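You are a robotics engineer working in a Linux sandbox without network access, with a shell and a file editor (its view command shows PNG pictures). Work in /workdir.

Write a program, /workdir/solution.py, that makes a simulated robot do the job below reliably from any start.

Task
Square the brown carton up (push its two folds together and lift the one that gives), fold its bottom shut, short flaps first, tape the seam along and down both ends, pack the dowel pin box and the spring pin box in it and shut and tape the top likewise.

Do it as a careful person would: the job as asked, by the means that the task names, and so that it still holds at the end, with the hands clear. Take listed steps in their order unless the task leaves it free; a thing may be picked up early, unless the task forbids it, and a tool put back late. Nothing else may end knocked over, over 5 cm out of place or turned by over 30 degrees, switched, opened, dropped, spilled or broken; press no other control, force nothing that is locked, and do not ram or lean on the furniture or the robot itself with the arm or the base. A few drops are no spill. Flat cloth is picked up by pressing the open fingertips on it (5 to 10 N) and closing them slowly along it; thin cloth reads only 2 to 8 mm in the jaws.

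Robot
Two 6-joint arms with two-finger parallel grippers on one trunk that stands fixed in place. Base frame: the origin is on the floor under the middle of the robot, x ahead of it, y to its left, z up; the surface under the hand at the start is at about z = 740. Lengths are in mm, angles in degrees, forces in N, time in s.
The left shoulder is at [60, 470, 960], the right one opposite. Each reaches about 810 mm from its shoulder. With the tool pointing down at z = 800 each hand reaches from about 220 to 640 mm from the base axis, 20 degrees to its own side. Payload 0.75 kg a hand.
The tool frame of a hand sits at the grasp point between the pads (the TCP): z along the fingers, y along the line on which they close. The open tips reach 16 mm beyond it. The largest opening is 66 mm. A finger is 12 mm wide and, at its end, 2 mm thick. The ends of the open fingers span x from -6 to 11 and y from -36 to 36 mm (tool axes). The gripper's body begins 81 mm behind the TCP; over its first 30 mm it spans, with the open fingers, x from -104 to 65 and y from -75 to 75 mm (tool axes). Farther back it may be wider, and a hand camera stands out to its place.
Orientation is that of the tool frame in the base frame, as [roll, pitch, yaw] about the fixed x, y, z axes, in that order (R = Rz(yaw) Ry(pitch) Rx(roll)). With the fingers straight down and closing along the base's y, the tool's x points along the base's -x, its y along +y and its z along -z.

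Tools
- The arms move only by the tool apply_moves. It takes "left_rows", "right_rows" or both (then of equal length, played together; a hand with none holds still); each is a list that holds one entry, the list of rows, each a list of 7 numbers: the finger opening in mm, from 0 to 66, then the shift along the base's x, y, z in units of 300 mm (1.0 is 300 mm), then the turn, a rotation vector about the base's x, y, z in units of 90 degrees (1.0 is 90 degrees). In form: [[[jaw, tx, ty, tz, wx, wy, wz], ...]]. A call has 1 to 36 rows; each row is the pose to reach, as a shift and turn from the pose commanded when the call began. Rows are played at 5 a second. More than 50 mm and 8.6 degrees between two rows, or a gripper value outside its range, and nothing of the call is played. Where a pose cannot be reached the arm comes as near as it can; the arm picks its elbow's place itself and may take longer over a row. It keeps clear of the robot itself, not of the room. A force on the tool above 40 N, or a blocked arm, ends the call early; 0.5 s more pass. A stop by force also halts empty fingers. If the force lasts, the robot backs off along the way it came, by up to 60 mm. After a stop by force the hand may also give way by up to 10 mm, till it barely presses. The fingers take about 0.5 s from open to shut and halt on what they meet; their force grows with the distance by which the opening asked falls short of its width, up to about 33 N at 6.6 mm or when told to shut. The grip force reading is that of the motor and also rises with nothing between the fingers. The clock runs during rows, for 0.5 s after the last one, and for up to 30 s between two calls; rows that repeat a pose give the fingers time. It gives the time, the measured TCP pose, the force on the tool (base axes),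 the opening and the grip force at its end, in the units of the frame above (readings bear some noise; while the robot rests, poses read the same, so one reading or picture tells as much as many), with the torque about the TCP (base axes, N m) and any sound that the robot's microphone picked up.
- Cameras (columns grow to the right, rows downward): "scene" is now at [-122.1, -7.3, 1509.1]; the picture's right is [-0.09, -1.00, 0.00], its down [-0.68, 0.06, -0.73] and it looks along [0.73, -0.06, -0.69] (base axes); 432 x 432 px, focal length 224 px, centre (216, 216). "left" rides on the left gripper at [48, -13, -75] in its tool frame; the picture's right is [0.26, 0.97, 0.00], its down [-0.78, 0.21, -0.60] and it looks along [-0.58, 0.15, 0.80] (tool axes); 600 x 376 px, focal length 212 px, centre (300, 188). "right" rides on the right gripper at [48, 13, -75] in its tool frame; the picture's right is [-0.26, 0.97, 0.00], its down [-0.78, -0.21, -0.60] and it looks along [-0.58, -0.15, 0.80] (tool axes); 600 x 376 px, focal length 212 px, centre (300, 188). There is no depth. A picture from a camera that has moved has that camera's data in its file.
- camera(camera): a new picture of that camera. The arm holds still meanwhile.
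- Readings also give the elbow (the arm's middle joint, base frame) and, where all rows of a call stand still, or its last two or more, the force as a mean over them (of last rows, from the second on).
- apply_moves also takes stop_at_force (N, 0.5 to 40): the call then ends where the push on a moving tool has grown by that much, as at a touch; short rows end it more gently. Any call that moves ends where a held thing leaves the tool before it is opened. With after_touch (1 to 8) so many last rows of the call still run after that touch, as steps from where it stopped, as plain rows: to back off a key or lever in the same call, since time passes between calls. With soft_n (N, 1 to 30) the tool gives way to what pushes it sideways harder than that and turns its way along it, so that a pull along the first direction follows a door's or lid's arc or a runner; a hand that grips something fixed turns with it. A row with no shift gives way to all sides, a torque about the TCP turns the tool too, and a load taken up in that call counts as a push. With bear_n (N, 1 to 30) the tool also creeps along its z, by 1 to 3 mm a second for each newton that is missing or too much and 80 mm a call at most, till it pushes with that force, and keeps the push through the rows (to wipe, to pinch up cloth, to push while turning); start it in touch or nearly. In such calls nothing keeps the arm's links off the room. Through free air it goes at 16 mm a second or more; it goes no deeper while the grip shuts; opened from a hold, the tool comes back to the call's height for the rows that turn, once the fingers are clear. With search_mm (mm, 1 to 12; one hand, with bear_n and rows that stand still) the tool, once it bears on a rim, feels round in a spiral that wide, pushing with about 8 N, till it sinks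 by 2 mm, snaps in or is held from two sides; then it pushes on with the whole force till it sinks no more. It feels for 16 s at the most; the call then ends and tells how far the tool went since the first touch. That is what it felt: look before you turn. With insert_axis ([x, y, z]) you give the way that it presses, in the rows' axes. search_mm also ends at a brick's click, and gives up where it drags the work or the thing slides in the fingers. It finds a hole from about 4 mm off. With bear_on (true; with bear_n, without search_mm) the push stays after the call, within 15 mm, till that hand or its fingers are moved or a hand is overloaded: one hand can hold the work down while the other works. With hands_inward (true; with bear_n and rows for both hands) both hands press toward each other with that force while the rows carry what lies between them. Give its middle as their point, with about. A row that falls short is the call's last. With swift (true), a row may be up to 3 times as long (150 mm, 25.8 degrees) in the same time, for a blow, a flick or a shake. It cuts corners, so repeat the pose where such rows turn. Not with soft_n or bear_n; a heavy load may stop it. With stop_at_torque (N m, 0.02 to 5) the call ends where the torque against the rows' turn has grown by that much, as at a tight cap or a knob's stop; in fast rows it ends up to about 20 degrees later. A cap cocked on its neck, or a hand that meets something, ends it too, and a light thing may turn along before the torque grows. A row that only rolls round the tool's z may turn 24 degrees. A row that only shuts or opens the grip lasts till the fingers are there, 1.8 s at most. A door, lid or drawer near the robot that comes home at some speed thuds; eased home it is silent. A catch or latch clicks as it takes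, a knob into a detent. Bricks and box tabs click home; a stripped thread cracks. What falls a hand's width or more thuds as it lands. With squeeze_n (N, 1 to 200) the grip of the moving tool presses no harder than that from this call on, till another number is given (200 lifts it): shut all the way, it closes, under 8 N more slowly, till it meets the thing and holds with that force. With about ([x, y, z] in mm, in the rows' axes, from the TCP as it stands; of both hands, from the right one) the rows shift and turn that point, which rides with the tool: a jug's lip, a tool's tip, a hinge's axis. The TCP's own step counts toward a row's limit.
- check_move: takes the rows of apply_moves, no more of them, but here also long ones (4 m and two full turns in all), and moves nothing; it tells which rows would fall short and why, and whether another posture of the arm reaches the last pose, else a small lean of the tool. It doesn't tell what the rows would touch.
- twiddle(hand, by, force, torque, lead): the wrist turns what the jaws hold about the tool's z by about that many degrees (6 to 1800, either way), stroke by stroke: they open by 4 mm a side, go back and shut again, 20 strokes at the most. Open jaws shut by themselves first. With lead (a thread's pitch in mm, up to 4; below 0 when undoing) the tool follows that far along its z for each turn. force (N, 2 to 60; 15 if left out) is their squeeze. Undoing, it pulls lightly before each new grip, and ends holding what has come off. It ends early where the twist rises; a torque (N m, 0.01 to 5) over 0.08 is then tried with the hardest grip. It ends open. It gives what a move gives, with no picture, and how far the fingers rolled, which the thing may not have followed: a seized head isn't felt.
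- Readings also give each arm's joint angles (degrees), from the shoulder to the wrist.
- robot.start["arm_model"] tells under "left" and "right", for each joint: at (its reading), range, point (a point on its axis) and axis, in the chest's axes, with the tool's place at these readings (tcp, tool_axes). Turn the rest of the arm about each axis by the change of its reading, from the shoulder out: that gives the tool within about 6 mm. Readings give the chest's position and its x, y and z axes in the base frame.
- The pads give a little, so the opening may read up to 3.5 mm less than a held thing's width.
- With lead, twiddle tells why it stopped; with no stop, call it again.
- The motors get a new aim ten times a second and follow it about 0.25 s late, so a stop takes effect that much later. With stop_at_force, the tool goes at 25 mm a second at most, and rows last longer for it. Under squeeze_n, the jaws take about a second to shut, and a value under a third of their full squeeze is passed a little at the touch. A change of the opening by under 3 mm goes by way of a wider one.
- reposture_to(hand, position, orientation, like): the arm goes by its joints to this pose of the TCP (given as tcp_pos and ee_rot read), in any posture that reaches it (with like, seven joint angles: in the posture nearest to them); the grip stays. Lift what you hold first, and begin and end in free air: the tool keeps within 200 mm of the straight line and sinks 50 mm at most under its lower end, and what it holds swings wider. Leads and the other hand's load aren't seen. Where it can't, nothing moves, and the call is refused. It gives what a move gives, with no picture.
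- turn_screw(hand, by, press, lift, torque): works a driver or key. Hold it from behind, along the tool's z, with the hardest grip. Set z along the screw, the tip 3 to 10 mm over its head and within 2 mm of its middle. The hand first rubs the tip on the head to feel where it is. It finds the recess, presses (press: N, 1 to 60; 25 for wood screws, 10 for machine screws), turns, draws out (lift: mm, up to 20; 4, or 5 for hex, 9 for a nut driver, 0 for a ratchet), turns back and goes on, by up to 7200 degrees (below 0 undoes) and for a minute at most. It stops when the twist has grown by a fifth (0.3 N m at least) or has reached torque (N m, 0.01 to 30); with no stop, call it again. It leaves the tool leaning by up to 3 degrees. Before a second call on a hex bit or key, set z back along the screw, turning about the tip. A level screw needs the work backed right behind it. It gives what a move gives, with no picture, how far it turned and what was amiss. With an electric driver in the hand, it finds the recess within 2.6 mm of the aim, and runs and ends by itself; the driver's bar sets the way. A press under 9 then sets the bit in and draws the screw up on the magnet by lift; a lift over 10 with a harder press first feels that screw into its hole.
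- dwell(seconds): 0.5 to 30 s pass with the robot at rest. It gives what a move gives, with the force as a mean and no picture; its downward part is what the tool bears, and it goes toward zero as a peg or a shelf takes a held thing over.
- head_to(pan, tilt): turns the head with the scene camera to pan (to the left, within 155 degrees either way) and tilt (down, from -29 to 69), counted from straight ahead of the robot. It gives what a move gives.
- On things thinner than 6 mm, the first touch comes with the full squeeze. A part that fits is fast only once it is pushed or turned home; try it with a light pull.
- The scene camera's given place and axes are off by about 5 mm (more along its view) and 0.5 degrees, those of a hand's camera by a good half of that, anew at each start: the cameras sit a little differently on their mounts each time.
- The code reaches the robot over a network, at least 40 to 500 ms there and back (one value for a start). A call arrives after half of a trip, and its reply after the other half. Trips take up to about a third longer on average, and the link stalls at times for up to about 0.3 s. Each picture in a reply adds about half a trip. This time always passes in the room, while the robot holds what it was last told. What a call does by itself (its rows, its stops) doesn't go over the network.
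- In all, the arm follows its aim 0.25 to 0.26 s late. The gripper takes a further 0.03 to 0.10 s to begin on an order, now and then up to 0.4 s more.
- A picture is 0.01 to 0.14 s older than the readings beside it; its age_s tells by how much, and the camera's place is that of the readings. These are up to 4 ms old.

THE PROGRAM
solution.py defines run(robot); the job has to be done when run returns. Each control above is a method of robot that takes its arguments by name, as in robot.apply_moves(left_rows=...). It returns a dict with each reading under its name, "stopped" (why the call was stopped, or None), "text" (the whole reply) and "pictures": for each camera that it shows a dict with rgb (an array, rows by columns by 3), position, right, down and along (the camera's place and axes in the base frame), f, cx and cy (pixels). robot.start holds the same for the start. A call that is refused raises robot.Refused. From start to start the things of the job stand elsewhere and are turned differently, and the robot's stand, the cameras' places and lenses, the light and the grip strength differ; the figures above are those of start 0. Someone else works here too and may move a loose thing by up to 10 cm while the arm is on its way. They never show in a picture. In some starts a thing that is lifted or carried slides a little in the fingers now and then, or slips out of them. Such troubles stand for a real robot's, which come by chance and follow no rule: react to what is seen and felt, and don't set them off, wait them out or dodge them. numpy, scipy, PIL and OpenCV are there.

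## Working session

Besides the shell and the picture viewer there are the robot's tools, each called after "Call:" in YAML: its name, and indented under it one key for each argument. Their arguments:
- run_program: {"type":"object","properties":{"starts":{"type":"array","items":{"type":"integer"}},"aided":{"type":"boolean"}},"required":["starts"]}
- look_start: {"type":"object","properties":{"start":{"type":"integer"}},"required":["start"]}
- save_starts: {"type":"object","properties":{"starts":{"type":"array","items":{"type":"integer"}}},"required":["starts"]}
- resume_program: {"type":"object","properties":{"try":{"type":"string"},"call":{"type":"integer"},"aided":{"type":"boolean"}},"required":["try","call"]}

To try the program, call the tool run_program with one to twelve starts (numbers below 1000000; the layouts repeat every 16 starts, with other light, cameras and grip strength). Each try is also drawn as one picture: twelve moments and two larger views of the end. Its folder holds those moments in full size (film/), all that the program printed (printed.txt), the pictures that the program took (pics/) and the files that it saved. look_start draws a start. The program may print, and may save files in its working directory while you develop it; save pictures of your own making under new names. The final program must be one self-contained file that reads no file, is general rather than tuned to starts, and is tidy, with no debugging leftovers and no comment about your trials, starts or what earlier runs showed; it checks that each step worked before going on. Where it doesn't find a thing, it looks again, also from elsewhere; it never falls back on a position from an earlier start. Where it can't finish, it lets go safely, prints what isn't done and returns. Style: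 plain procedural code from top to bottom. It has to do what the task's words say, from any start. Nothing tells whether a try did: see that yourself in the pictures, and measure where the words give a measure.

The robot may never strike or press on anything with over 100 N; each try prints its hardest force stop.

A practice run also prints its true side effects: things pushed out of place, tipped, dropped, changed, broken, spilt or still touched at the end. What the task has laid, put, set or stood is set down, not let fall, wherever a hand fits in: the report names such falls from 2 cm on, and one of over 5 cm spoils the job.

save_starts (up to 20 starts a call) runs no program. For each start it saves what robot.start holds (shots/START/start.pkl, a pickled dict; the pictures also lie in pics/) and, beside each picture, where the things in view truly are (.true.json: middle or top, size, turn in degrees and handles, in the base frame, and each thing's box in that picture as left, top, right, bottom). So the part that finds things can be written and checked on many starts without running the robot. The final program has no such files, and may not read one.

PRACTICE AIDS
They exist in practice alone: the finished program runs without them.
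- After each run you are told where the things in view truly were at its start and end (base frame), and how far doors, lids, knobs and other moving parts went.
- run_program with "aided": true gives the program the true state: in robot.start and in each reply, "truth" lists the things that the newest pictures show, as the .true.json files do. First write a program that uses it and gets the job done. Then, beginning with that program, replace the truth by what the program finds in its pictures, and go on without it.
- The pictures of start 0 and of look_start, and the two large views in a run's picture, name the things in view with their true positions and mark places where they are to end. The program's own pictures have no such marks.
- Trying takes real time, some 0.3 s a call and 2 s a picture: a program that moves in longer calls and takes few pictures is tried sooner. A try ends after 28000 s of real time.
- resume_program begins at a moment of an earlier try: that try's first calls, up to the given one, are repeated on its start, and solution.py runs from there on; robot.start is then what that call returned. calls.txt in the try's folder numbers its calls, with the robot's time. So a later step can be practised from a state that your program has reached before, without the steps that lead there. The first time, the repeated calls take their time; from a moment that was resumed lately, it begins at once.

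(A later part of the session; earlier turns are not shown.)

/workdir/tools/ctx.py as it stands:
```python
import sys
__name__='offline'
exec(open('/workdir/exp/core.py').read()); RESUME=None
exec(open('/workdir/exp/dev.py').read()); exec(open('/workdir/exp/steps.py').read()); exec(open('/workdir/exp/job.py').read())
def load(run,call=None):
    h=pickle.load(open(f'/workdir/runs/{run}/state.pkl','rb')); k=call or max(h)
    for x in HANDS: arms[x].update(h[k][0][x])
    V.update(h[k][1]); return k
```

```bash
cd /workdir && cat exp/job.py
```

```text
# ---------------------------------------------------------------- hands

PARK = vec(20, 0, 88)
TABLE = 740
HALF_LONG, HALF_WIDE, HALF_HIGH, FLAP = 101.75, 71.75, 50.5, 71
SHORT_HINGE, TOP = 46.5, 52.3
HEIGHTS = {-1: TABLE + HALF_HIGH + FLAP, 0: TABLE + 73.5, 1: TABLE + 55}
FLAT_TOP, BOX_TOP = TABLE + 10, TABLE + 34


def stance(x, y, course, up):
    """The carton's pose on the table: open top down (-1), lying with an open end toward the robot (0) or top up (1)."""
    a = heading(course)
    c = up * Z if up else np.cross(Z, a)
    return vec(x, y, HEIGHTS[up]), np.column_stack([a, np.cross(c, a), c])


def fingertips(point, along, closing):
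    R = frame(along, closing)
    return point - 16 * R[:, 2], R


def tip_of(hand):
    p, R = felt(hand)
    return p + 16 * R[:, 2]


def raised(pose, height):
    return pose[0] + height * Z, pose[1]


def reachable(hand, pose, flip=False, need=8, most=60):
    """The pose, leaning about the fingertips toward the shoulder as far as the arm's reach asks."""
    across, tip = np.cross(Z, SHOULDER[hand] - pose[0]), pose[0] + 16 * pose[1][:, 2]
    options = [turn(across, lean) @ pose[1] for lean in range(0, most + 1, 2)]
    return max(((tip - 16 * R[:, 2], R) for R in options), key=lambda o: min(slack(solve(hand, *o, flip=flip)), need))


def hover(hand, pose, flip=False, height=1010):
    return reachable(hand, raised(pose, max(height - pose[0][2], 0)), flip)


def parked(q):
    return np.r_[PARK, q[3:]]


def park(*hands):
    """Lift the hands and take them out of the way and out of the picture."""
    hands = hands or HANDS
    move(**{h: hover(h, goal_of(h), arms[h]["q"][4] < 0) for h in hands})
    sweep({h: parked(arms[h]["q"]) for h in hands})


def come_over(poses, flip=False, height=1010):
    """From where they are parked, bring the hands over these poses."""
    ends = {h: posture(h, hover(h, pose, flip, height), flip) for h, pose in poses.items()}
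    for h, q in ends.items():
        repose(h, parked(q))
    sweep(ends)


def touch_down(*hands):
    """Go on lowering the hands till they meet something; the heights at which their tips then read."""
    free = list(hands)
    for _ in range(8):
        before = {h: tip_of(h)[2] for h in free}
        shift(**{h: -3.5 * Z for h in free})
        free = [h for h in free if before[h] - tip_of(h)[2] > 1.4 or lag(h)[2] > -3]
        if not free:
            return {h: tip_of(h)[2] for h in hands}
    raise Trouble("the fingers found nothing to touch")


# ---------------------------------------------------------------- squaring up

def slide_flat(start, end):
    """Press the fingertips of both hands on the flat carton, turn it square and slide it to a place."""
    def tips(pose, height=0):
        return {h: reachable(h, fingertips(pose[0] + pose[1] @ vec(-25, 115 * SIDE[h], height), -Z, Y), need=10) for h in HANDS}

    square = vec(end[0][0], start[0][1] + 0.25 * (end[0][1] - start[0][1]), FLAT_TOP), end[1]
    path = [between(a, b, t) for a, b in ((start, square), (square, end)) for t in (0.25, 0.5, 0.75, 1)]
    jaws(0, 0, wait=0)
    come_over(tips(start))
    move(**tips(start, 25))
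    settle(*HANDS)
    move(**tips(start), step=6)
    press(-8 * Z, -8 * Z)
    move(**{h: [tips(pose)[h] for pose in path] for h in HANDS}, step=10, turn_step=3)
    st('slid') #d
    press(0 * Z, 0 * Z, rows=2)
    move(**tips(end, 40), step=10)
    park()


def square_up(flat, force=20, poke_at=2):
    """Push the two folds together, lift the right one, and fold the tube past square so that it stays square."""
    u, v = flat[1][:, 0], flat[1][:, 1]
    fold = vec(*flat[0][:2], 0) + 170 * v
    level = {h: TABLE for h in HANDS}

    def poke(hand, across, height, lean):
        along = -Z * cos(lean) - SIDE[hand] * v * sin(lean)
        return fingertips(fold + across * v + (level[hand] + height) * Z, along, np.cross(u, along))

    def left(opened, gap=0):
        t = np.clip((opened - 35) / 40, 0, 1)
        return poke("left", gap + 1 + 3 * t, 14 * t, 37 + 15 * t)

    def right(opened, gap=0):
        lean = np.interp(opened, [40, 80, 135], [37, 45, 28])
        return poke("right", -201 - gap - 140 * cos(opened), np.interp(opened, [20, 80], [140, 145]) * sin(opened), lean)

    def thrust(opened):
        diagonal = unit(v * (200 + 140 * cos(opened)) - Z * 140 * sin(opened))
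        return np.interp(opened, [15, 40, 100], [force, 10, 7]) * diagonal - 5 * Z * (opened > 105)

    def open_to(*angles):
        for opened in angles:
            force = thrust(opened)
            move(left(opened), right(opened), step=6, turn_step=3, pushes={"left": -(force @ v) * v, "right": force})

    jaws(0, 0, wait=0)
    wide = {"left": left(0, 16), "right": right(0, 16)}
    come_over(wide)
    move(**{h: [raised(p, 30), raised(p, 5)] for h, p in wide.items()}, step=20)
    level.update(touch_down(*HANDS))
    move(left(0, 16), right(poke_at, 16))
    settle(*HANDS)
    move(left(0), right(poke_at), step=4)
    press(-force * v, force * v)
    st(f'push {I(level.values())}') #d
    span = np.linalg.norm(tip_of("left") - tip_of("right"))
    open_to(9, 16, 25, 35)
    print('   span',round(span),round(np.linalg.norm(tip_of("left") - tip_of("right"))),wall()) #d
    if np.linalg.norm(tip_of("left") - tip_of("right")) > span - 8:
        open_to(20, 3)
        move(left(0, 16), right(3, 16), step=6, pushes={h: 0 * Z for h in HANDS})
        park()
        return
    open_to(47, 60, 75, 90, 105)
    st(f'arc wall {wall()}') #d
    press(right=thrust(106), rows=2)
    move([raised(left(105, 16), 40), raised(left(105, 65), 70)], step=12, pushes={"left": 0 * Z})
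    for opened in (115, 123, 129, 133, 137, 141):
        if not move(right=right(opened), step=6, pushes={"right": thrust(opened)}, may_stop=True) or (opened > 125 and lag("right") @ v > 3):
            break
    st(f'arc {opened} wall {wall()} h {tip_of("right")[2]-level["right"]:.0f}',['right']) #d
    call("dwell", seconds=4)
    for opened in (125, 110, 95):
        move(right=right(opened), step=8, pushes={"right": thrust(opened) * (opened - 95) / 40})
    move(right=raised(right(90, 25), 25), step=10)
    park()


# ---------------------------------------------------------------- turning the carton

def clamp(hand, pose, line, tilt, spot, squeeze):
    """Open fingertips on an end wall, closing along a line and at a spot given in the carton's axes."""
    p, R = pose
    out, closing = SIDE[hand] * R[:, 0], R @ line
    up = np.cross(out, closing)
    up *= np.sign(up[2])
    along = -out * cos(tilt) - up * sin(tilt)
    side = np.sign(np.cross(along, closing)[2])
    return fingertips(p + R @ spot + out * (103.5 - squeeze), along, side * closing)


def carry(start, end, lift, line, tilt, spot, squeeze, flip=False, jaw=66):
    """Take the carton between both hands from one pose to another."""
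    parts = steps(start, end, 40, 9)
    path = [start, raised(start, lift)]
    path += [raised(between(start, end, t), lift * (1 + 0.7 * sin(180 * t))) for t in np.arange(1, parts + 1) / parts]
    path += [raised(end, min(lift, 10)), raised(end, 1)]

    def both(pose, depth):
        return {h: clamp(h, pose, line, tilt, spot, depth) for h in HANDS}

    print('   room', [round(room(h, [both(p, 0)[h] for p in path], flip)) for h in HANDS]) #d
    jaws(jaw, jaw, wait=0)
    come_over(both(start, -25), flip)
    move(**both(start, -25))
    settle(*HANDS)
    for k, pose in enumerate(path):
        move(**both(pose, squeeze), step=12 if 0 < k < len(path) - 1 else 6, turn_step=4)
        dbg_carry(k,pose,len(path)) #d
        a = pose[1][:, 0]
        lags = {h: lag(h) for h in HANDS}
        preload = np.mean([-SIDE[h] * (lags[h] + arms[h]["trim"]) @ a for h in HANDS])
        gap = (lags["left"] - lags["right"]) @ a / 2
        for h in HANDS:
            arms[h]["trim"] = arms[h]["trim"] + 0.6 * (lags[h] + SIDE[h] * (preload - squeeze - gap) * a)
            arms[h]["trim"][2] = max(arms[h]["trim"][2], -5)
    move(**both(end, 0), step=4)
    for h in HANDS:
        arms[h]["trim"] = np.zeros(3)
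    move(**both(end, -25), step=5)
    park()


def slew(start, end, squeeze=4):
    carry(start, end, 6 if start[1][2, 2] < 0 else 1, Y, 62, start[1].T @ (25 * Z), squeeze)


def lay_down(start, end):
    """A quarter turn of the taped carton that brings its open top toward the robot."""
    top = unit(end[1].T @ Z + start[1].T @ Z)
    carry(start, end, 30, np.cross(X, top), 38, 10 * Z + end[1].T @ (5 * Z), 9, flip=True, jaw=24)


def stand_up(start, end):
    """Pinch the upper flap of the lying carton's near end and raise that end, the far edge sliding on the table."""
    courses = [bearing(pose[1][:, 0]) for pose in (start, end)]
    far = end[0][2] - TABLE
    edges = [vec(*pose[0][:2], TABLE) + d * heading(course - 90) for pose, course, d in zip((start, end), courses, (far, -73.5))]

    def pinch(tipped, tilt, sign, depth=28):
        t = np.clip((tipped - 15) / 65, 0, 1)
        a = heading(courses[0] + t * (courses[1] - courses[0]))
        ahead = np.cross(a, Z)
        edge = edges[0] + t * (edges[1] - edges[0]) + (3 - 5 * t + 8 * sin(180 * t)) * Z
        hinge = edge + turn(a, tipped) @ (145 * Z - (far + HALF_HIGH) * ahead)
        R = turn(a, tilt)
        return fingertips(hinge - (FLAP - depth) * R @ ahead, R @ (ahead * cos(20) + a * sin(20)), sign * R @ Z)

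    def route(sign):
        p, R = pinch(0, 25, sign)
        astride = p + vec(0, 0, -22), R
        return [(astride[0] - 60 * np.cross(start[1][:, 0], Z), R), astride,
                *[pinch(tipped, max(25, 8 + 0.94 * tipped), sign) for tipped in range(10, 91, 10)]]

    flip, way = max(((flip, route(sign)) for sign in (1, -1) for flip in (False, True)), key=lambda o: room("right", o[1], o[0]))
    print('   room',flip,[round(room('right',route(s),f)) for s in(1,-1) for f in(0,1)],I(solve('right',*way[0],flip=flip)),I(solve('right',*way[-1],flip=flip))) #d
    jaws(right=66, wait=0)
    come_over({"right": way[0]}, flip)
    move(right=way[0], step=20)
    settle("right")
    move(right=way[1:3], step=8)
    st('hook',['right']); cs() #d
    jaws(right=0, wait=4)
    st('shut',['right']); cs() #d
    for pose in way[3:]:
        move(right=pose, step=12, turn_step=4)
        if pose is way[5] or pose is way[-2]: st('',['right']); cs() #d
    st('end',['right']); cs() #d
    jaws(right=40)
    shift(right=-50 * way[-1][1][:, 2], step=12)
    park("right")


# ---------------------------------------------------------------- flaps

def short_flap_pose(hand, pose, radius, fold, lean, opening=66):
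    """The inner one of the open fingers on a short flap that is folded inward by so many degrees."""
    a = pose[1][:, 0]
    out = SIDE[hand] * a
    tip = pose[0] + out * (HALF_LONG - radius * sin(fold)) + Z * (SHORT_HINGE + radius * cos(fold)) + 8 * np.cross(a, Z)
    p, R = fingertips(tip, -Z * cos(lean) - out * sin(lean), a)
    return p + SIDE[hand] * R[:, 1] * opening / 2, R


def long_flap_pose(hand, pose, radius, fold, lean):
    """Shut fingertips on a long flap that is folded inward by so many degrees."""
    a = pose[1][:, 0]
    out = SIDE[hand] * np.cross(Z, a)
    along = -Z - out * np.tan(np.radians(lean)) - 0.7 * SIDE[hand] * a
    tip = pose[0] + out * (HALF_WIDE - radius * sin(fold)) + Z * (HALF_HIGH + radius * cos(fold))
    return reachable(hand, fingertips(tip, along, np.cross(along, -out)), need=14, most=30)


def flap_routes(place, pose, way, right_way=None):
    return {h: [place(h, pose, *w) for w in ways] for h, ways in zip(HANDS, (way, right_way or way))}


def begin_at(routes, jaw, height):
    """Bring both hands down to the first poses of their routes."""
    first = {h: route[0] for h, route in routes.items()}
    jaws(jaw, jaw, wait=0)
    come_over(first, height=height)
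    move(**first, step=15)
    settle(*HANDS)


def fold_short_flaps(pose, gap=11):
    """Push each short flap in while the other hand backs the carton; pinch both so that they spring back to about level."""
    def go(hands, *way, **options):
        move(**{h: [short_flap_pose(h, pose, *w) for w in way] for h in hands}, loose=True, **options)

    def close(hands, *stages):
        for opening, fold in stages:
            for h in hands:
                arms[h]["jaw"] = opening
            go(hands, (27 / -cos(fold), fold, 8, opening), step=5, hold=2)

    inward = (50, -22, 34), (45, -6, 32), (42, 15, 30), (40, 45, 25), (38, 70, 20), (36, 90, 15), (36, 115, 12), (38, 130, 10)
    begin_at(flap_routes(short_flap_pose, pose, [(40, -70, 42)], [(62, -45, 34)]), 66, pose[0][2] + 160)
    go(["left"], (10, -30, 42), step=6)
    go(["right"], *inward, step=5)
    close(["right"], (48, 132))
    st('short'); cs() #d
    go(["left"], (26, -65, 42), (56, -45, 34), step=10)
    go(["left"], *inward, step=5)
    close(["left"], (48, 132))
    st('short'); cs() #d
    close(HANDS, (32, 138), (24, 147), (18, 156), (gap, 164))
    call("dwell", seconds=3)
    st('pinch'); cs() #d
    jaws(24, 24, wait=2, loose=True)
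    for h in HANDS:
        arms[h]["jaw"] = 66
    go(HANDS, (38, 130, 10), step=8)
    go(HANDS, (30, 90, 10), (90, 10, 20), step=12)
    park()


def fold_long_flaps(pose, spread):
    """Fold the near flap in while the right hand backs the carton, then the far one while the left holds it down."""
    def go(hand, *way, force=0, step=5):
        fold = way[-1][1]
        push = force * (SIDE[hand] * np.cross(pose[1][:, 0], Z) * cos(fold) - Z * sin(fold))
        move(**{hand: [long_flap_pose(hand, pose, *w) for w in way]}, step=step, pushes={hand: push})
        st(str(fold)); cs() #d

    near = [(88, -85, 40), (66, -82, 40), (60, -62, 38), (54, -42, 33), (48, -24, 28)] if spread else [(54, -32, 28)]
    lean = 38 if spread else 22
    begin_at(flap_routes(long_flap_pose, pose, near[:1], [(36, -65, lean)]), 0, pose[0][2] + 160)
    go("right", (10, -30, lean))
    far = [(26, -62, lean), (56, -42, 25), (50, -24, 25)] if spread else [(22, -50, lean), (48, -20, lean)]
    for hand, way in (("left", near), ("right", far)):
        go(hand, *way, (46, -6, 22), step=6)
        go(hand, (43, 15, 20), (42, 35, 20), force=5)
        go(hand, (41, 52, 20), (40, 70, 20), force=9)
        go(hand, (40, 92, 20), force=16 if hand == "left" else 12)
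    call("dwell", seconds=2)
    move(**flap_routes(long_flap_pose, pose, [(44, 55, 20), (110, 10, 15)]), step=12, pushes={h: 0 * Z for h in HANDS})
    park()


def spread_flaps(pose):
    """Bend the top flaps outward, the near one far, so that a hand fits into the carton."""
    routes = flap_routes(short_flap_pose, pose, [(58, 32, 8), (52, 5, 8), (52, -20, 5), (52, -45, 5)])
    begin_at(routes, 66, 1000)
    move(**routes, step=6)
    call("dwell", seconds=2)
    move(**flap_routes(short_flap_pose, pose, [(52, -20, 5), (55, 5, 8), (110, 5, 12)]), step=10)
    park()
    cs() #d
    near = [(62, 25, 5), (56, 5, 5), (54, -10, 5), (52, -20, 5), (50, -32, 5), (50, -45, 3), (50, -58, 3), (50, -70, 0),
            (50, -85, 0), (50, -100, 0), (50, -112, 0)]
    back = [(50, -85, 0), (50, -60, 3), (52, -30, 3), (55, -5, 5), (90, 5, 5)]
    routes, returns = (flap_routes(long_flap_pose, pose, way, [(r, max(fold, -45), 5) for r, fold, _ in way]) for way in (near, back))
    begin_at(routes, 0, 1000)
    move(**routes, step=6)
    call("dwell", seconds=3)
    move(**returns, step=8)
    park()


# ---------------------------------------------------------------- tape

GUN_LOAD = 0.5, vec(55, -5, 55)
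GUN_HOLD = vec(130, 19, 135), frame(vec(sin(46), 0, -cos(46)), -Y).T


def gun_pose(carton, along, height, pitch, aside=0, hold=GUN_HOLD):
    """The left hand's pose that has the roller at a place of the seam's frame, the handle leading and raised by pitch."""
    t = carton[1][:, 0]
    left = np.cross(Z, t)
    R = np.column_stack([-cos(pitch) * t - sin(pitch) * Z, cos(pitch) * Z - sin(pitch) * t, left]) @ hold[1].T
    return carton[0] + along * t + aside * left + (TOP + height) * Z - R @ hold[0], R


def bar_pose(carton, aside, height, along=22, lean=58):
    """The right hand's shut fingers laid across the seam."""
    t = carton[1][:, 0]
    left = np.cross(Z, t)
    d = left * sin(lean) - Z * cos(lean)
    pose = fingertips(carton[0] + along * t + aside * left + (TOP + height) * Z, d, np.cross(t, d))
    return reachable("right", pose, need=14, most=16)


def taping_place(up):
    """Where both hands reach the whole seam best."""
    return stance(315 if up < 0 else 327, 5, 42 if up < 0 else 45, up)


def handle_pose(gun, tilt=0):
    return gun[0] + gun[1] @ vec(50, 0, -7), gun[1] @ frame(vec(sin(tilt), 0, -cos(tilt)), -Y)


def within_roll(gun, route):
    """The gun's pose, turned about the grip as little as the wrist's range asks for a route."""
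    for yaw in range(0, 25, 2):
        turned = gun[0] + gun[1] @ (50 * X - 50 * heading(yaw)), gun[1] @ rz(yaw)
        if room("left", route(turned)) > 2:
            break
    return turned


def take_gun(gun):
    grip = handle_pose(within_roll(gun, lambda g: [raised(handle_pose(g), z) for z in (0, 170)]))
    jaws(60, wait=0)
    come_over({"left": grip})
    move([raised(grip, 80), raised(grip, 45)])
    settle("left")
    pic('left','gun') #d
    move(grip, step=10)
    jaws(0, wait=5)
    st('gun',['left']) #d
    arms["left"]["load"] = GUN_LOAD
    move(raised(grip, 170), step=10, hold=5, squeeze_n=18)
    print('   lifted',reading('left','opening'),reading('left','grip_force'),hang_true()) #d
    move(reachable("left", raised(grip, 330), need=30), step=15, hold=3, squeeze_n=200)
    print('   lifted',reading('left','opening'),reading('left','grip_force'),hang_true()) #d
    repose("left", arms["left"]["q"])


def put_gun(gun):
    def route(g):
        return [reachable("left", raised(handle_pose(g, 25), 280), need=2), raised(handle_pose(g, 25), 90), raised(handle_pose(g, 20), 4)]

    gun = within_roll((gun[0] + vec(-6, 10, 0), gun[1]), route)
    high, near, down = route(gun)
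    swing(high)
    move(near, step=15)
    settle("left")
    move(down, step=6)
    arms["left"]["load"] = 0, np.zeros(3)
    jaws(0, wait=1)
    jaws(50)
    move(raised(handle_pose(gun, 10), 120))
    park("left")


def hold_flaps(carton):
    """Press one long flap down with the left hand, and lay the right hand's fingers across both in its stead."""
    def flap(radius, fold):
        return long_flap_pose("left", carton, radius, fold, 35)

    jaws(0, 0, wait=0)
    come_over({"left": flap(70, 10), "right": bar_pose(carton, -30, 100)}, height=carton[0][2] + 130)
    move(flap(46, 20), step=10)
    settle(*HANDS)
    move([flap(42, 45), flap(41, 65)], step=5, pushes={"left": -6 * Z})
    move(flap(40, 92), step=5, pushes={"left": -15 * Z})
    st('fork',['left']); cs() #d
    move(right=bar_pose(carton, 14, 55), step=15)
    settle("right")
    move(right=bar_pose(carton, 16, 0), step=6, pushes={"right": -5 * Z})
    press(-5 * Z, -16 * Z)
    move([flap(44, 55), flap(90, 10)], step=12, pushes={"left": 0 * Z})
    st('bar',['right']); cs() #d
    park("left")


def tape_seam(carton):
    """Lay one strip up the near end, along the seam and down the far end, and cut it."""
    t = carton[1][:, 0]
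    axes = np.array([t, np.cross(Z, t), Z])
    trim, hold = np.zeros(3), GUN_HOLD

    def roll(*way, step=6, turn_step=2):
        move([gun_pose(carton, s + trim[0], z + trim[2], pitch, trim[1] + sum(aside), hold) for s, z, pitch, *aside in way],
             step=step, turn_step=turn_step)
        gs(carton,str(way[-1])+'b'+I(behind()),hold) #d

    def behind():
        """How far the roller stays behind its goal, along the seam, aside and upward."""
        (p, R), (p_felt, R_felt) = goal_of("left"), felt("left")
        return axes @ (p + R @ hold[0] - p_felt - R_felt @ hold[0])

    def lean_on(axis, wanted, *place, tries=3):
        """Move the goal till the roller bears on the carton with the wanted give."""
        for _ in range(tries):
            roll(place, step=5)
            error = wanted - behind()[axis]
            if abs(error) < 3:
                return
            trim[axis] += np.clip(error, -10, 10)

    roll((0, 110, 60, 200), (-120, 105, 60, 60), step=25, turn_step=5)
    settle("left")
    pic('scene','wait'); call('dwell',seconds=.5); hold=see_hold() #d
    roll((-145, 50, 65), (-145, 0, 80), (-136, -62, 94, -4), step=15, turn_step=4)
    roll((-112, -60, 94, -4))
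    lean_on(0, 20, -86, -50, 94, -4)
    roll((-86, -5, 94, -4), step=4)
    roll((-88, 8, 90, -4), (-92, 24, 85, -2), step=4)
    trim[0] = 0
    roll((-86, 16, 80), (-80, -8, 78))
    lean_on(2, -19, -72, -8, 78)
    roll((-35, -8, 78), step=5)
    press(right=0 * Z, rows=2)
    move(right=[bar_pose(carton, *w) for w in ((15, 22, 30), (-50, 35, 30), (-50, 30, -75), (-38, 10, -78))], step=20)
    move(right=bar_pose(carton, -38, -10, -78), step=6)
    st('hold',['right']); cs() #d
    for along, pitch in ((-15, 68), (5, 54), (25, 38), (45, 22), (62, 8)):
        lean_on(2, -19, along, -8, pitch, tries=1)
    for along in range(76, 180, 8):
        roll((along, -8, 4), step=4)
        if behind()[2] > -7:
            break
    else:
        raise Trouble("the roller did not come to the carton's end")
    trim[0] = along - 124
    roll((124, -12, 3))
    lean_on(0, -11, 104, -12, 3)
    roll((104, -48, 3), step=4)
    roll((110, -48, 20), (114, -50, 40), (114, -50, 78), step=5, turn_step=3)
    roll((140, -40, 75), (160, 20, 65), (100, 110, 60, 200), step=20, turn_step=5)
    move(right=[bar_pose(carton, -38, 10, -78), bar_pose(carton, -70, 70, -78)], step=15)
    park("right")


# ---------------------------------------------------------------- packing

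HAND_SHAPE = np.array([[x, y, -72] for x in (-20, 20) for y in range(-78, 79, 26)]
                      + [[x, y, z] for x, z in ((65, -70), (65, -95), (-70, -95), (-120, -95), (-120, -140)) for y in (-28, 28)]
                      + [[x, y, z] for x in (-38, 38) for y in (-38, 38) for z in (-125, -165, -205)], float)
FINGER_SHAPE = np.array([[x, y, z] for x, y, z in product((-8, 8), (-38, 38), (16, -5))], float)
BOX_OUTLINE = np.array([[x, y, -15] for x in (-55, -27, 0, 27, 55) for y in (-22.5, 0, 22.5)], float)


def clearance(pose, shape, blocks):
    """The least distance of a shape's points from blocks, each given by its pose and two corners."""
    points = pose[0] + shape @ pose[1].T
    least = 99
    for (p, R), low, high in blocks:
        local = (points - p) @ R
        beyond = np.maximum(np.array(low) - local, local - high)
        least = min(least, (np.linalg.norm(np.maximum(beyond, 0), axis=1) + np.minimum(beyond.max(1), 0)).min())
    return least


def gun_blocks(gun):
    return [(gun, (-55, -15, -30), (80, 15, 15)), (gun, (75, -30, -30), (190, 88, 30)), (gun, (190, -45, -30), (252, 30, 30))]


def box_block(box):
    return box, (-55, -22.5, -34), (55, 22.5, 0)


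def open_carton_blocks(carton):
    return [(carton, (-104, -74, -60), (104, 74, 60)), (carton, (-100, -94, 85), (100, 135, 122)),
            (carton, (-124, -70, 85), (124, 70, 118)), (carton, (-112, -84, 60), (112, 110, 85))]


def rake_pose(hand, top):
    """Fingertips on a box's top, leaning as far as the reach asks."""
    tangent = np.cross(Z, top - SHOULDER[hand])
    return raised(reachable(hand, fingertips(top + 25 * Z, -Z, tangent), need=6), -25)


def box_grip(hand, top, back, lean=0):
    """Fingers astride a box, the hand's bulky side toward back."""
    return reachable(hand, fingertips(top + 4 * back - 15 * Z, turn(back, lean) @ -Z, np.cross(Z, back)), need=5, most=12)


def plan_fetch(box, blocks):
    """Which hand takes a box, with which side, and from where it can; the worth of that plan comes first."""
    best = (-np.inf,)
    spots = [box[0]] + [vec(x, y, BOX_TOP) for x in range(455, 560, 15) for y in range(-270, 271, 20)]
    rakes = {h: rake_pose(h, box[0]) for h in HANDS}
    for hand, spot in product(HANDS, spots):
        way = np.linalg.norm(spot - box[0])
        far = [np.linalg.norm((p - SHOULDER[hand])[:2]) for p in (box[0], spot)]
        if far[0] > 715 or far[1] > (575 if way else 598) or way > 180 or -way < best[0]:
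            continue
        for back in (box[1][:, 0], -box[1][:, 0]):
            grip = box_grip(hand, spot, back)
            if slack(solve(hand, *grip)) < 4:
                continue
            free = [clearance(grip, HAND_SHAPE, blocks), clearance(grip, FINGER_SHAPE, blocks) + 8]
            if way:
                for t in np.linspace(0.2, 1, 5):
                    free += [clearance((box[0] + t * (spot - box[0]), box[1]), BOX_OUTLINE, blocks) + 8,
                             clearance((rakes[hand][0] + t * (spot - box[0]), rakes[hand][1]), HAND_SHAPE, blocks) + 8]
                free = np.array(free) - 12
            worth = 3 * min(*free, 20) + 12 * min(*free, 8) - 96 - way - 60 * (way > 0)
            if worth > best[0]:
                best = worth, hand, spot, back, min(free)
    return best


def rake(hand, start, end):
    """Press the fingertips on a box's top and draw it from one place to another."""
    first = rake_pose(hand, start)
    last = first[0] + 1.1 * (end - start), first[1]
    jaws(**{hand: 18}, wait=0)
    come_over({hand: first})
    move(**{hand: [raised(first, 40), raised(first, 5)]}, step=20)
    move(**{hand: raised(first, -2)}, step=6)
    press(**{hand: -9 * Z})
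    move(**{hand: raised(last, -2)}, step=10)
    st('raked',[hand]) #d
    press(**{hand: 0 * Z}, rows=2)
    shift(**{hand: 40 * Z + lag(hand) * [-1, -1, 0]}, step=10)
    park(hand)


def pack(hand, box, back, carton, slot):
    grip = box_grip(hand, box[0], back)
    jaws(**{hand: 66}, wait=0)
    come_over({hand: grip}, height=1000)
    move(**{hand: [reachable(hand, raised(grip, 120)), raised(grip, 70), raised(grip, 35)]})
    settle(hand)
    pic(hand,'pre') #d
    move(**{hand: grip}, step=8)
    jaws(**{hand: 0}, wait=4)
    st('shut',[hand]); tr('dowel pin box','spring pin box') #d
    arms[hand]["load"] = 0.2, 16 * Z
    move(**{hand: [raised(grip, 60), hover(hand, grip, height=1000)]}, step=15)
    a = carton[1][:, 0]
    near = np.cross(Z, a)

    def over(offset, height):
        return raised(box_grip(hand, vec(*carton[0][:2], BOX_TOP + 12) + slot * offset * a, near, -6 * slot), height)

    swing(**{hand: hover(hand, over(30, 0), height=1000)})
    move(**{hand: reachable(hand, over(30, 125), need=5)}, step=15)
    settle(hand)
    st('enter',[hand]); tr('dowel pin box','spring pin box'); cs(); pic(hand,'enter') #d
    for w in ((30, 70), (33, 35), (33, 12), (26, 5), (26, -2)):
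        move(**{hand: over(*w)}, step=8)
        st(str(w),[hand]) #d
    arms[hand]["load"] = 0, np.zeros(3)
    jaws(**{hand: 51}, wait=3)
    move(**{hand: reachable(hand, over(26, 125), need=5)}, step=12)
    park(hand)
    tr('dowel pin box','spring pin box'); cs() #d
```

```bash
cd /workdir && cat exp/m1.py && cat exp/dev.py && cat exp/steps.py && cat tools/t6.py && cat tools/dry.py
```

```text
def stage(k,name):
    if V.get('stage',0)>k or k>STOP: return False
    V['stage']=k; mark(); print(f'== {k} {name} @{S.call}'); return True
STOP=99
def to_taping(up,squeeze):
    target=taping_place(up); want=bearing(target[1][:,0]); off=0
    for k in range(2):
        slew(true_stance(),(target[0],rz(off)@target[1]),squeeze); look('slewed')
        off=want-bearing(true_stance()[1][:,0])
        if abs(off)<6: break
def main():
    if RESUME: look('resume')
    if stage(0,'slide'):
        call('head_to',pan=5,tilt=52); park(); look('start'); V['home']=V['gun']=gun=true_gun()
        if gun[0][1]<150:
            take_gun(gun); V['gun']=gun=vec(455,159,769),np.eye(3); put_gun(V['gun']); look('gun'); tr('red tape gun')
        y=min(gun[0][1]-180,50)-170
        x=min([345]+[(b[0]+BOX_OUTLINE@b[1].T)[:,0].min()-130 for b in map(true_box,('dowel','spring')) if abs(b[0][1]-y)<220]); spot=vec(max(x,300),y,FLAT_TOP),np.eye(3)
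        for _ in range(3):
            f=true_flat(); print(I(f[0]),round(bearing(f[1][:,0])))
            if np.abs(f[0]-spot[0]).max()<15 and angle(f[1])<8: break
            slide_flat(f,spot); look('flat')
    y=-45
    if stage(1,'square'): 
        for a in((20,2),(25,1.5),(25,2.6),(20,2)):
            square_up(true_flat(),*a); look('tube')
            if wall()>45: break
    if stage(2,'down'): stand_up(true_stance(),stance(340,y,88,-1)); look('down')
    if stage(3,'short'): fold_short_flaps(true_stance()); look('short')
    if stage(4,'long'): fold_long_flaps(true_stance(),False); look('long')
    if stage(5,'slew'): to_taping(-1,4)
    if stage(6,'tape'): hold_flaps(true_stance()); look('held'); take_gun(true_gun()); tape_seam(true_stance()); put_gun(V['gun']); look('taped'); tr('red tape gun')
    if stage(7,'slew'): slew(true_stance(),stance(345,y,88,-1)); look('back')
    if stage(8,'lie'): lay_down(true_stance(),stance(365,y,90,0)); look('lying')
    if stage(9,'up'): stand_up(true_stance(),stance(332,y+15,86,1)); look('up')
    if stage(10,'spread'): spread_flaps(true_stance()); look('spread')
    for k in range(2):
        if stage(11+k,'box'):
            for _ in range(4):
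                c=true_stance(); todo=[n for n in('dowel','spring') if np.linalg.norm((true_box(n)[0]-c[0])[:2])>90]
                fixed=gun_blocks(true_gun())+open_carton_blocks(c)
                (w,h,spot,back,free),n=max(((plan_fetch(true_box(n),fixed+[box_block(true_box(o)) for o in todo if o!=n]),n) for n in todo),key=lambda o:o[0][0])
                b=true_box(n); print('! ',n,I(b[0][:2]),h[0],I(spot[:2]),round(free))
                if np.linalg.norm(spot-b[0])<1: break
                rake(h,b[0],spot); look()
            if k==0: V['slot']=SIDE[h]
            pack(h,b,back,c,V['slot']*(1-2*k)); look('packed'); c=true_stance(); print('! in',[I((true_box(n)[0]-c[0])@c[1][:,:2])+str(S.truth[n+' pin box']['centre'][2]) for n in('dowel','spring')])
    if stage(13,'short'): fold_short_flaps(true_stance()); look('short')
    if stage(14,'long'): fold_long_flaps(true_stance(),True); look('long')
    if stage(15,'slew'): to_taping(1,7)
    if stage(16,'tape'): hold_flaps(true_stance()); look('held'); take_gun(true_gun()); tape_seam(true_stance()); put_gun(V['gun']); look('taped'); tr('red tape gun')
    if stage(17,'end'):
        if np.linalg.norm(V['gun'][0]-V['home'][0])>1:
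            slew(true_stance(),stance(345,-95,88,1),7); look('away'); take_gun(true_gun()); put_gun(V['home']); look('home')
        see_ends()
import pickle, os, copy
np.set_printoptions(precision=1, suppress=True, linewidth=200)
class S: pass
_LOG=open('log.txt','w') if __name__!='offline' else None
if _LOG:
    def print(*a): _LOG.write(' '.join(str(x) for x in a)+'\n'); _LOG.flush()
V={}
def I(v): return '('+','.join(str(int(round(x))) for x in v)+')'
def upd(r):
    if 'truth' in r:
        new={t['name'].replace('brown carton ',''):t for t in r['truth']}; anyc=any('carton' in t['name'] for t in new.values())
        S.truth={**{k:t for k,t in S.truth.items() if not(anyc and 'carton' in t['name'])},**new}
def mark(): S.hist[S.call]=copy.deepcopy((arms,V))
_call=call; _play=play
def call(name,**a):
    r=_call(name,**a); S.call+=1; upd(r); mark()
    S.reads[S.call]=dict({k:v for k,v in r.items() if k not in('pictures','truth','text')},truth=S.truth)
    odd=[f'{k}: {v}' for k,v in r.items() if not k.startswith(('left_','right_','left joints','right joints','chest','head','time','truth','pictures','text','stop','taken'))]
    if odd: print('   '+' '.join(o[:110] for o in odd if 'stops so far' not in o).replace('heard: ','~'))
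    if r.get('stopped'): print(f'   [{S.call}] STOP',r['stopped'][:90])
    return r
def play(*a,**k):
    ok=_play(*a,**k); mark(); return ok
def pic(c,tag=None):
    P=call('camera',camera=c)['pictures'][c]
    if tag: cv2.imwrite(f'{len(S.rec):02d}_{tag}_{c}.png',P['rgb'][:,:,::-1])
    S.rec.append(dict(tag=tag,cam=c,pic=P,truth=S.truth,last={k:v for k,v in state['reading'].items() if k not in('pictures','truth','text')}))
    return P
def st(tag='',hands=HANDS):
    s=f"[{S.call}] {tag}:"
    for h in hands:
        p,R=pose_of(h); o=float(reading(h,'opening'))
        s+=f" {h[0].upper()} {I(p)} d{I(p-goal_of(h)[0])} F{I(reading(h,'force'))}"+(f" o{o}" if abs(o-arms[h]['jaw'])>1 else '')
    print(s)
def cart():
    T=S.truth; th=[T[n]['now'] if n!='back wall' else 180-T[n]['now'] for n in('left wall','right wall','back wall') if n in T]
    th=np.mean(th) if th else 90; d=vec(-cos(th),sin(th),0); n=vec(sin(th),cos(th),0)
    L0,R0=vec(100,0,0),vec(-100,0,0)
    W={'front':vec(0,-1.75,0),'right':R0+70*d-1.75*n,'left':L0+70*d+1.75*n,'back':140*d+vec(0,1.75,0)}
    P={'right':R0,'back':R0+140*d,'left':L0+140*d}; M=[];O=[]
    for w,c in W.items():
        k='brown carton' if w=='front' else w+' wall'
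        if k in T:
            M.append(c);O.append(T[k]['centre'])
            if w in P: M.append(P[w]);O.append(T[k]['pivot'])
        for e,s in(('top',1),('bottom',-1)):
            k=f'{w} {e} flap'
            if k in T: M.append(c+Z*s*(50.5 if w in('front','back') else 46.5));O.append(T[k]['pivot'])
    if len(M)<3 or np.linalg.matrix_rank(np.array(M)-np.mean(M,0),tol=1)<2:
        t=T['brown carton']; a=heading(t['yaw']+180); p=vec(*t['centre']); print('     (front wall only)',t)
        up=0 if p[2]<760 else 1 if p[2]<830 else -1
        c=up*Z if up else np.cross(a,Z); R=np.column_stack([a,np.cross(c,a),c]); return p+71.75*R[:,1]*(1 if up==0 else V.get('fs',1)),R,th
    M=np.array(M);O=np.array(O,float)
    R=Rotation.align_vectors(O-O.mean(0),M-M.mean(0))[0].as_matrix()
    return O.mean(0)+R@(70*d-M.mean(0)),R,th
def cs(tag=''):
    try: p,R,th=cart()
    except Exception: print('     no carton'); return
    fl=' '.join(''.join(w[0] for w in n.split()[:2])+f"={t['now']:.0f}" for n,t in sorted(S.truth.items()) if 'flap' in n and abs(t['now'])>1.5)
    print(f'     {tag} C{I(p)} a{I(100*R[:,0])} c{I(100*R[:,2])} th{th:.0f} {fl}')
def tr(*names):
    print('      ',' '.join(f"{n[-7:]}:"+I(t.get('centre',t.get('top')))+''.join(f" {k}{t[k]:.0f}" for k in('yaw','tilt') if k in t) for n,t in S.truth.items() if n in names))
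def run(robot):
    S.hist={}; S.reads={}; S.call=0; S.rec=[]; S.truth={}
    state['robot']=robot; state['reading']=robot.start; upd(robot.start)
    if RESUME:
        S.call=RESUME[1]; f=f'/workdir/{RESUME[0]}/state.pkl'
        if os.path.exists(f): S.hist=pickle.load(open(f,'rb'))
    saved=S.hist.get(S.call)
    if 'left_tcp_pos' not in robot.start: call('dwell',seconds=0.5)
    if saved and len(saved)==2:
        for h in HANDS: arms[h].update(saved[0][h])
        V.update(saved[1])
    else:
        for h in HANDS:
            adopt(h); arms[h]['jaw']=float(np.clip(reading(h,'opening'),0,66))
    try: main()
    except Exception:
        import traceback; print('EXC',' | '.join(f'{f.name}:{f.line[:60]}' for f in traceback.extract_tb(__import__('sys').exc_info()[2])[-3:]),traceback.format_exc().splitlines()[-1])
    finally:
        mark(); pickle.dump(S.rec,open('rec.pkl','wb')); pickle.dump(S.hist,open('state.pkl','wb')); pickle.dump(S.reads,open('reads.pkl','wb'))
def cam_axes(h):
    s=SIDE[h]; C=np.array([[0.26*s,0.97,0],[-0.78,0.21*s,-0.60],[-0.58,0.15*s,0.80]]).T
    U,_,W=np.linalg.svd(C); return vec(48,-13*s,-75),U@W
def viewpose(h,eye,target,down,up=25):
    c,C=cam_axes(h); W=frame(target-eye,down)@rx(-up); R=W@C.T
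    return eye-R@c,R

def best_view(h,eye,tg,up=22):
    d=unit(tg-eye); e=unit(np.cross(d,[0.3,0.2,1]))
    return max((viewpose(h,eye,tg,turn(d,k)@e,up) for k in range(0,360,15)),key=lambda P:min(room(h,[P]),25)+0.3*min(P[0][2]-820,40))
def gun_true():
    g=S.truth.get('red tape gun')
    if not g or 'handles' not in g: return None
    C=np.array(g['centre'],float); H=np.array(g['handles'][0],float); gy=-pose_of('left')[1][:,1]
    gx=unit(C-H-20*gy); G0=np.column_stack([gx,unit(gy-gx*(gx@gy)),unit(np.cross(gx,gy))])
    f=lambda w:(lambda G:np.r_[G@vec(93,20,0)-(C-H),(np.degrees(np.arccos(G[2,2]))-g['tilt'])*2,5*(G[:,1]-gy)])(matrix(w)@G0)
    G=matrix(least_squares(f,np.zeros(3)).x)@G0
    return H+G@vec(236,-26,0),G
def true_pose():
    p,R,th=cart(); R=R if R[0,0]+R[1,0]>0 else R@rz(180)
    return p,R
def true_stance():
    p,R=true_pose(); return stance(p[0],p[1],bearing(R[:,0]),int(round(R[2,2])))
def true_flat():
    t=S.truth['inside']; R=rz(t['yaw']+90); return vec(*t['top'][:2],750)+R@vec(45,-70,0),R
def wall(): return S.truth['left wall']['now']
def gs(carton,tag,hold):
    r=gun_true(); p,R=felt('left'); t=carton[1][:,0]; A=np.array([t,np.cross(Z,t),Z]); c=cart()[0]+TOP*Z
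    ro,G=r
    print(f"[{S.call}] {tag} felt{I(A@(p+R@hold[0]-carton[0]-TOP*Z))} true{I(A@(ro-c))} al{np.degrees(np.arctan2(-G[2,0],-G[:,0]@t)):.0f} gz{I(np.degrees([G[:,2]@t,G[2,2]]))}")
def true_gun():
    g=S.truth['red tape gun']; R=rz(g['yaw']-2); return vec(*g['handles'][0]),R
def true_box(n):
    t=S.truth[n+' pin box']; return vec(*t['centre'][:2],BOX_TOP),rz(t['yaw'])
def look(tag=None):
    pic('scene',tag); call('dwell',seconds=.5); cs('@'+(tag or ''))

def dbg_carry(k,pose,n):
    p,R,th=cart(); R=R if R[:,0]@pose[1][:,0]>0 else R@rz(180); a=pose[1][:,0]
    F=(reading('left','force')-reading('right','force'))@a/2
    S.line=(S.line if k else '   ')+f" [{k} F{F:.0f} g{(tip_of('left')-tip_of('right'))@a:.0f} th{th:.0f} w{I(np.degrees(rotvec(R@pose[1].T)))}]"*(k%3==0 or k==n-1)
    if k==n-1 or (tip_of('left')-tip_of('right'))@a<190: print(S.line,I(p-pose[0]))

def hang_true():
    ro,G=gun_true(); p,R=felt('left'); return I(R.T@(ro-p))+I(np.degrees(rotvec(R.T@G@GUN_HOLD[1].T)))
def see_hold():
    ro,G=gun_true(); p,R=felt('left'); print('   hold',hang_true()); return R.T@(ro-p),R.T@G

def see_ends():
    c=true_stance(); t=c[1][:,0]; top=c[0]+TOP*Z
    for h,k in(('left',1),('right',-1)):
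        P=best_view(h,top+k*t*215+Z*(45 if k>0 else 75)+(k<0)*np.cross(t,Z)*60,top+k*t*100-Z*25)
        try:
            come_over({h:P}); move(**{h:P}); pic(h,'end'); park(h)
        except Trouble as e: print(e)
exec(open('/workdir/tools/dry.py').read())
def lag_stub(): pass
for x,y,c in((329,-31,84),(329,-31,80),(329,-31,90),(329,-31,98),(345,-45,80),(320,-15,85),(320,-60,98)):
    s=stance(x,y,c,1); out(x,y,c,dry(spread_flaps,s),'|',dry(fold_short_flaps,s),'|',dry(fold_long_flaps,s,True))
for up in(-1,1):
  for x in(305,320,335):
    for y in(-5,10,25): out(up,x,y,' | '.join(dry(tape_seam,stance(x,y,c,up)) for c in(35,42,49)))
for p in((455,159),):
    g=vec(*p,769),np.eye(3); out(p,dry(take_gun,g),dry(lambda:(take_gun((vec(322,119,769),np.eye(3))),put_gun(g))))
# dry run: reach of a step without the simulator
exec(open('/workdir/tools/ctx.py').read())
import builtins
LOW={}
def _upd():
    r={}
    for h in HANDS:
        q=arms[h]['q']; m,pt=arms[h]['load']; p,R=links(h,q-m*LOAD_BEND*levers(h,q,pt))[:2]
        r.update({h+'_tcp_pos':p,h+'_ee_rot':Rotation.from_matrix(R).as_euler('xyz',degrees=True),h+'_joint angles':np.insert(q,2,0),h+'_opening':arms[h]['jaw'],h+'_force':np.zeros(3),h+'_grip_force':0})
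    state['reading']=r
def play(plan,hold=0,pushes=None,**o):
    for h,Q in plan.items():
        last=arms[h]['q']
        for q in Q:
            l=LOW.setdefault(h,[99,99,0,0]); s=np.minimum(q-LIMITS[:,0],LIMITS[:,1]-q)
            if s.min()<l[0]: l[0]=s.min(); l[3]=int(s.argmin())
            l[1]=min(l[1],q[2]); l[2]=max(l[2],np.abs(q-last).max()); last=q
        arms[h]['q']=Q[-1]
    _upd(); return True
def call(name,**a):
    _upd(); return dict(state['reading'],stopped=None,text='')
def nothing(*a,**k): return ''
st=cs=tr=gs=pic=dbg_carry=wall=hang_true=print=nothing
def see_hold(): return GUN_HOLD
def touch_down(*hands): return {h:TABLE for h in hands}
def dry(f,*a,**k):
    LOW.clear()
    for h in HANDS: arms[h].update(q=vec(20,0,88,0,90,0),jaw=66,load=(0,np.zeros(3)),bias=np.zeros(6),way=np.zeros(6))
    _upd()
    try: f(*a,**k)
    except Trouble as e:
        import traceback; return 'X'+str(e)[4]+str([t.lineno for t in traceback.extract_tb(e.__traceback__)][1:-1])
    return ' '.join(f'{h[0]}{l[0]:.0f}q{l[3]}/{l[1]:.0f}'+(f'!{l[2]:.0f}' if l[2]>16 else '') for h,l in LOW.items())
out=builtins.print
```

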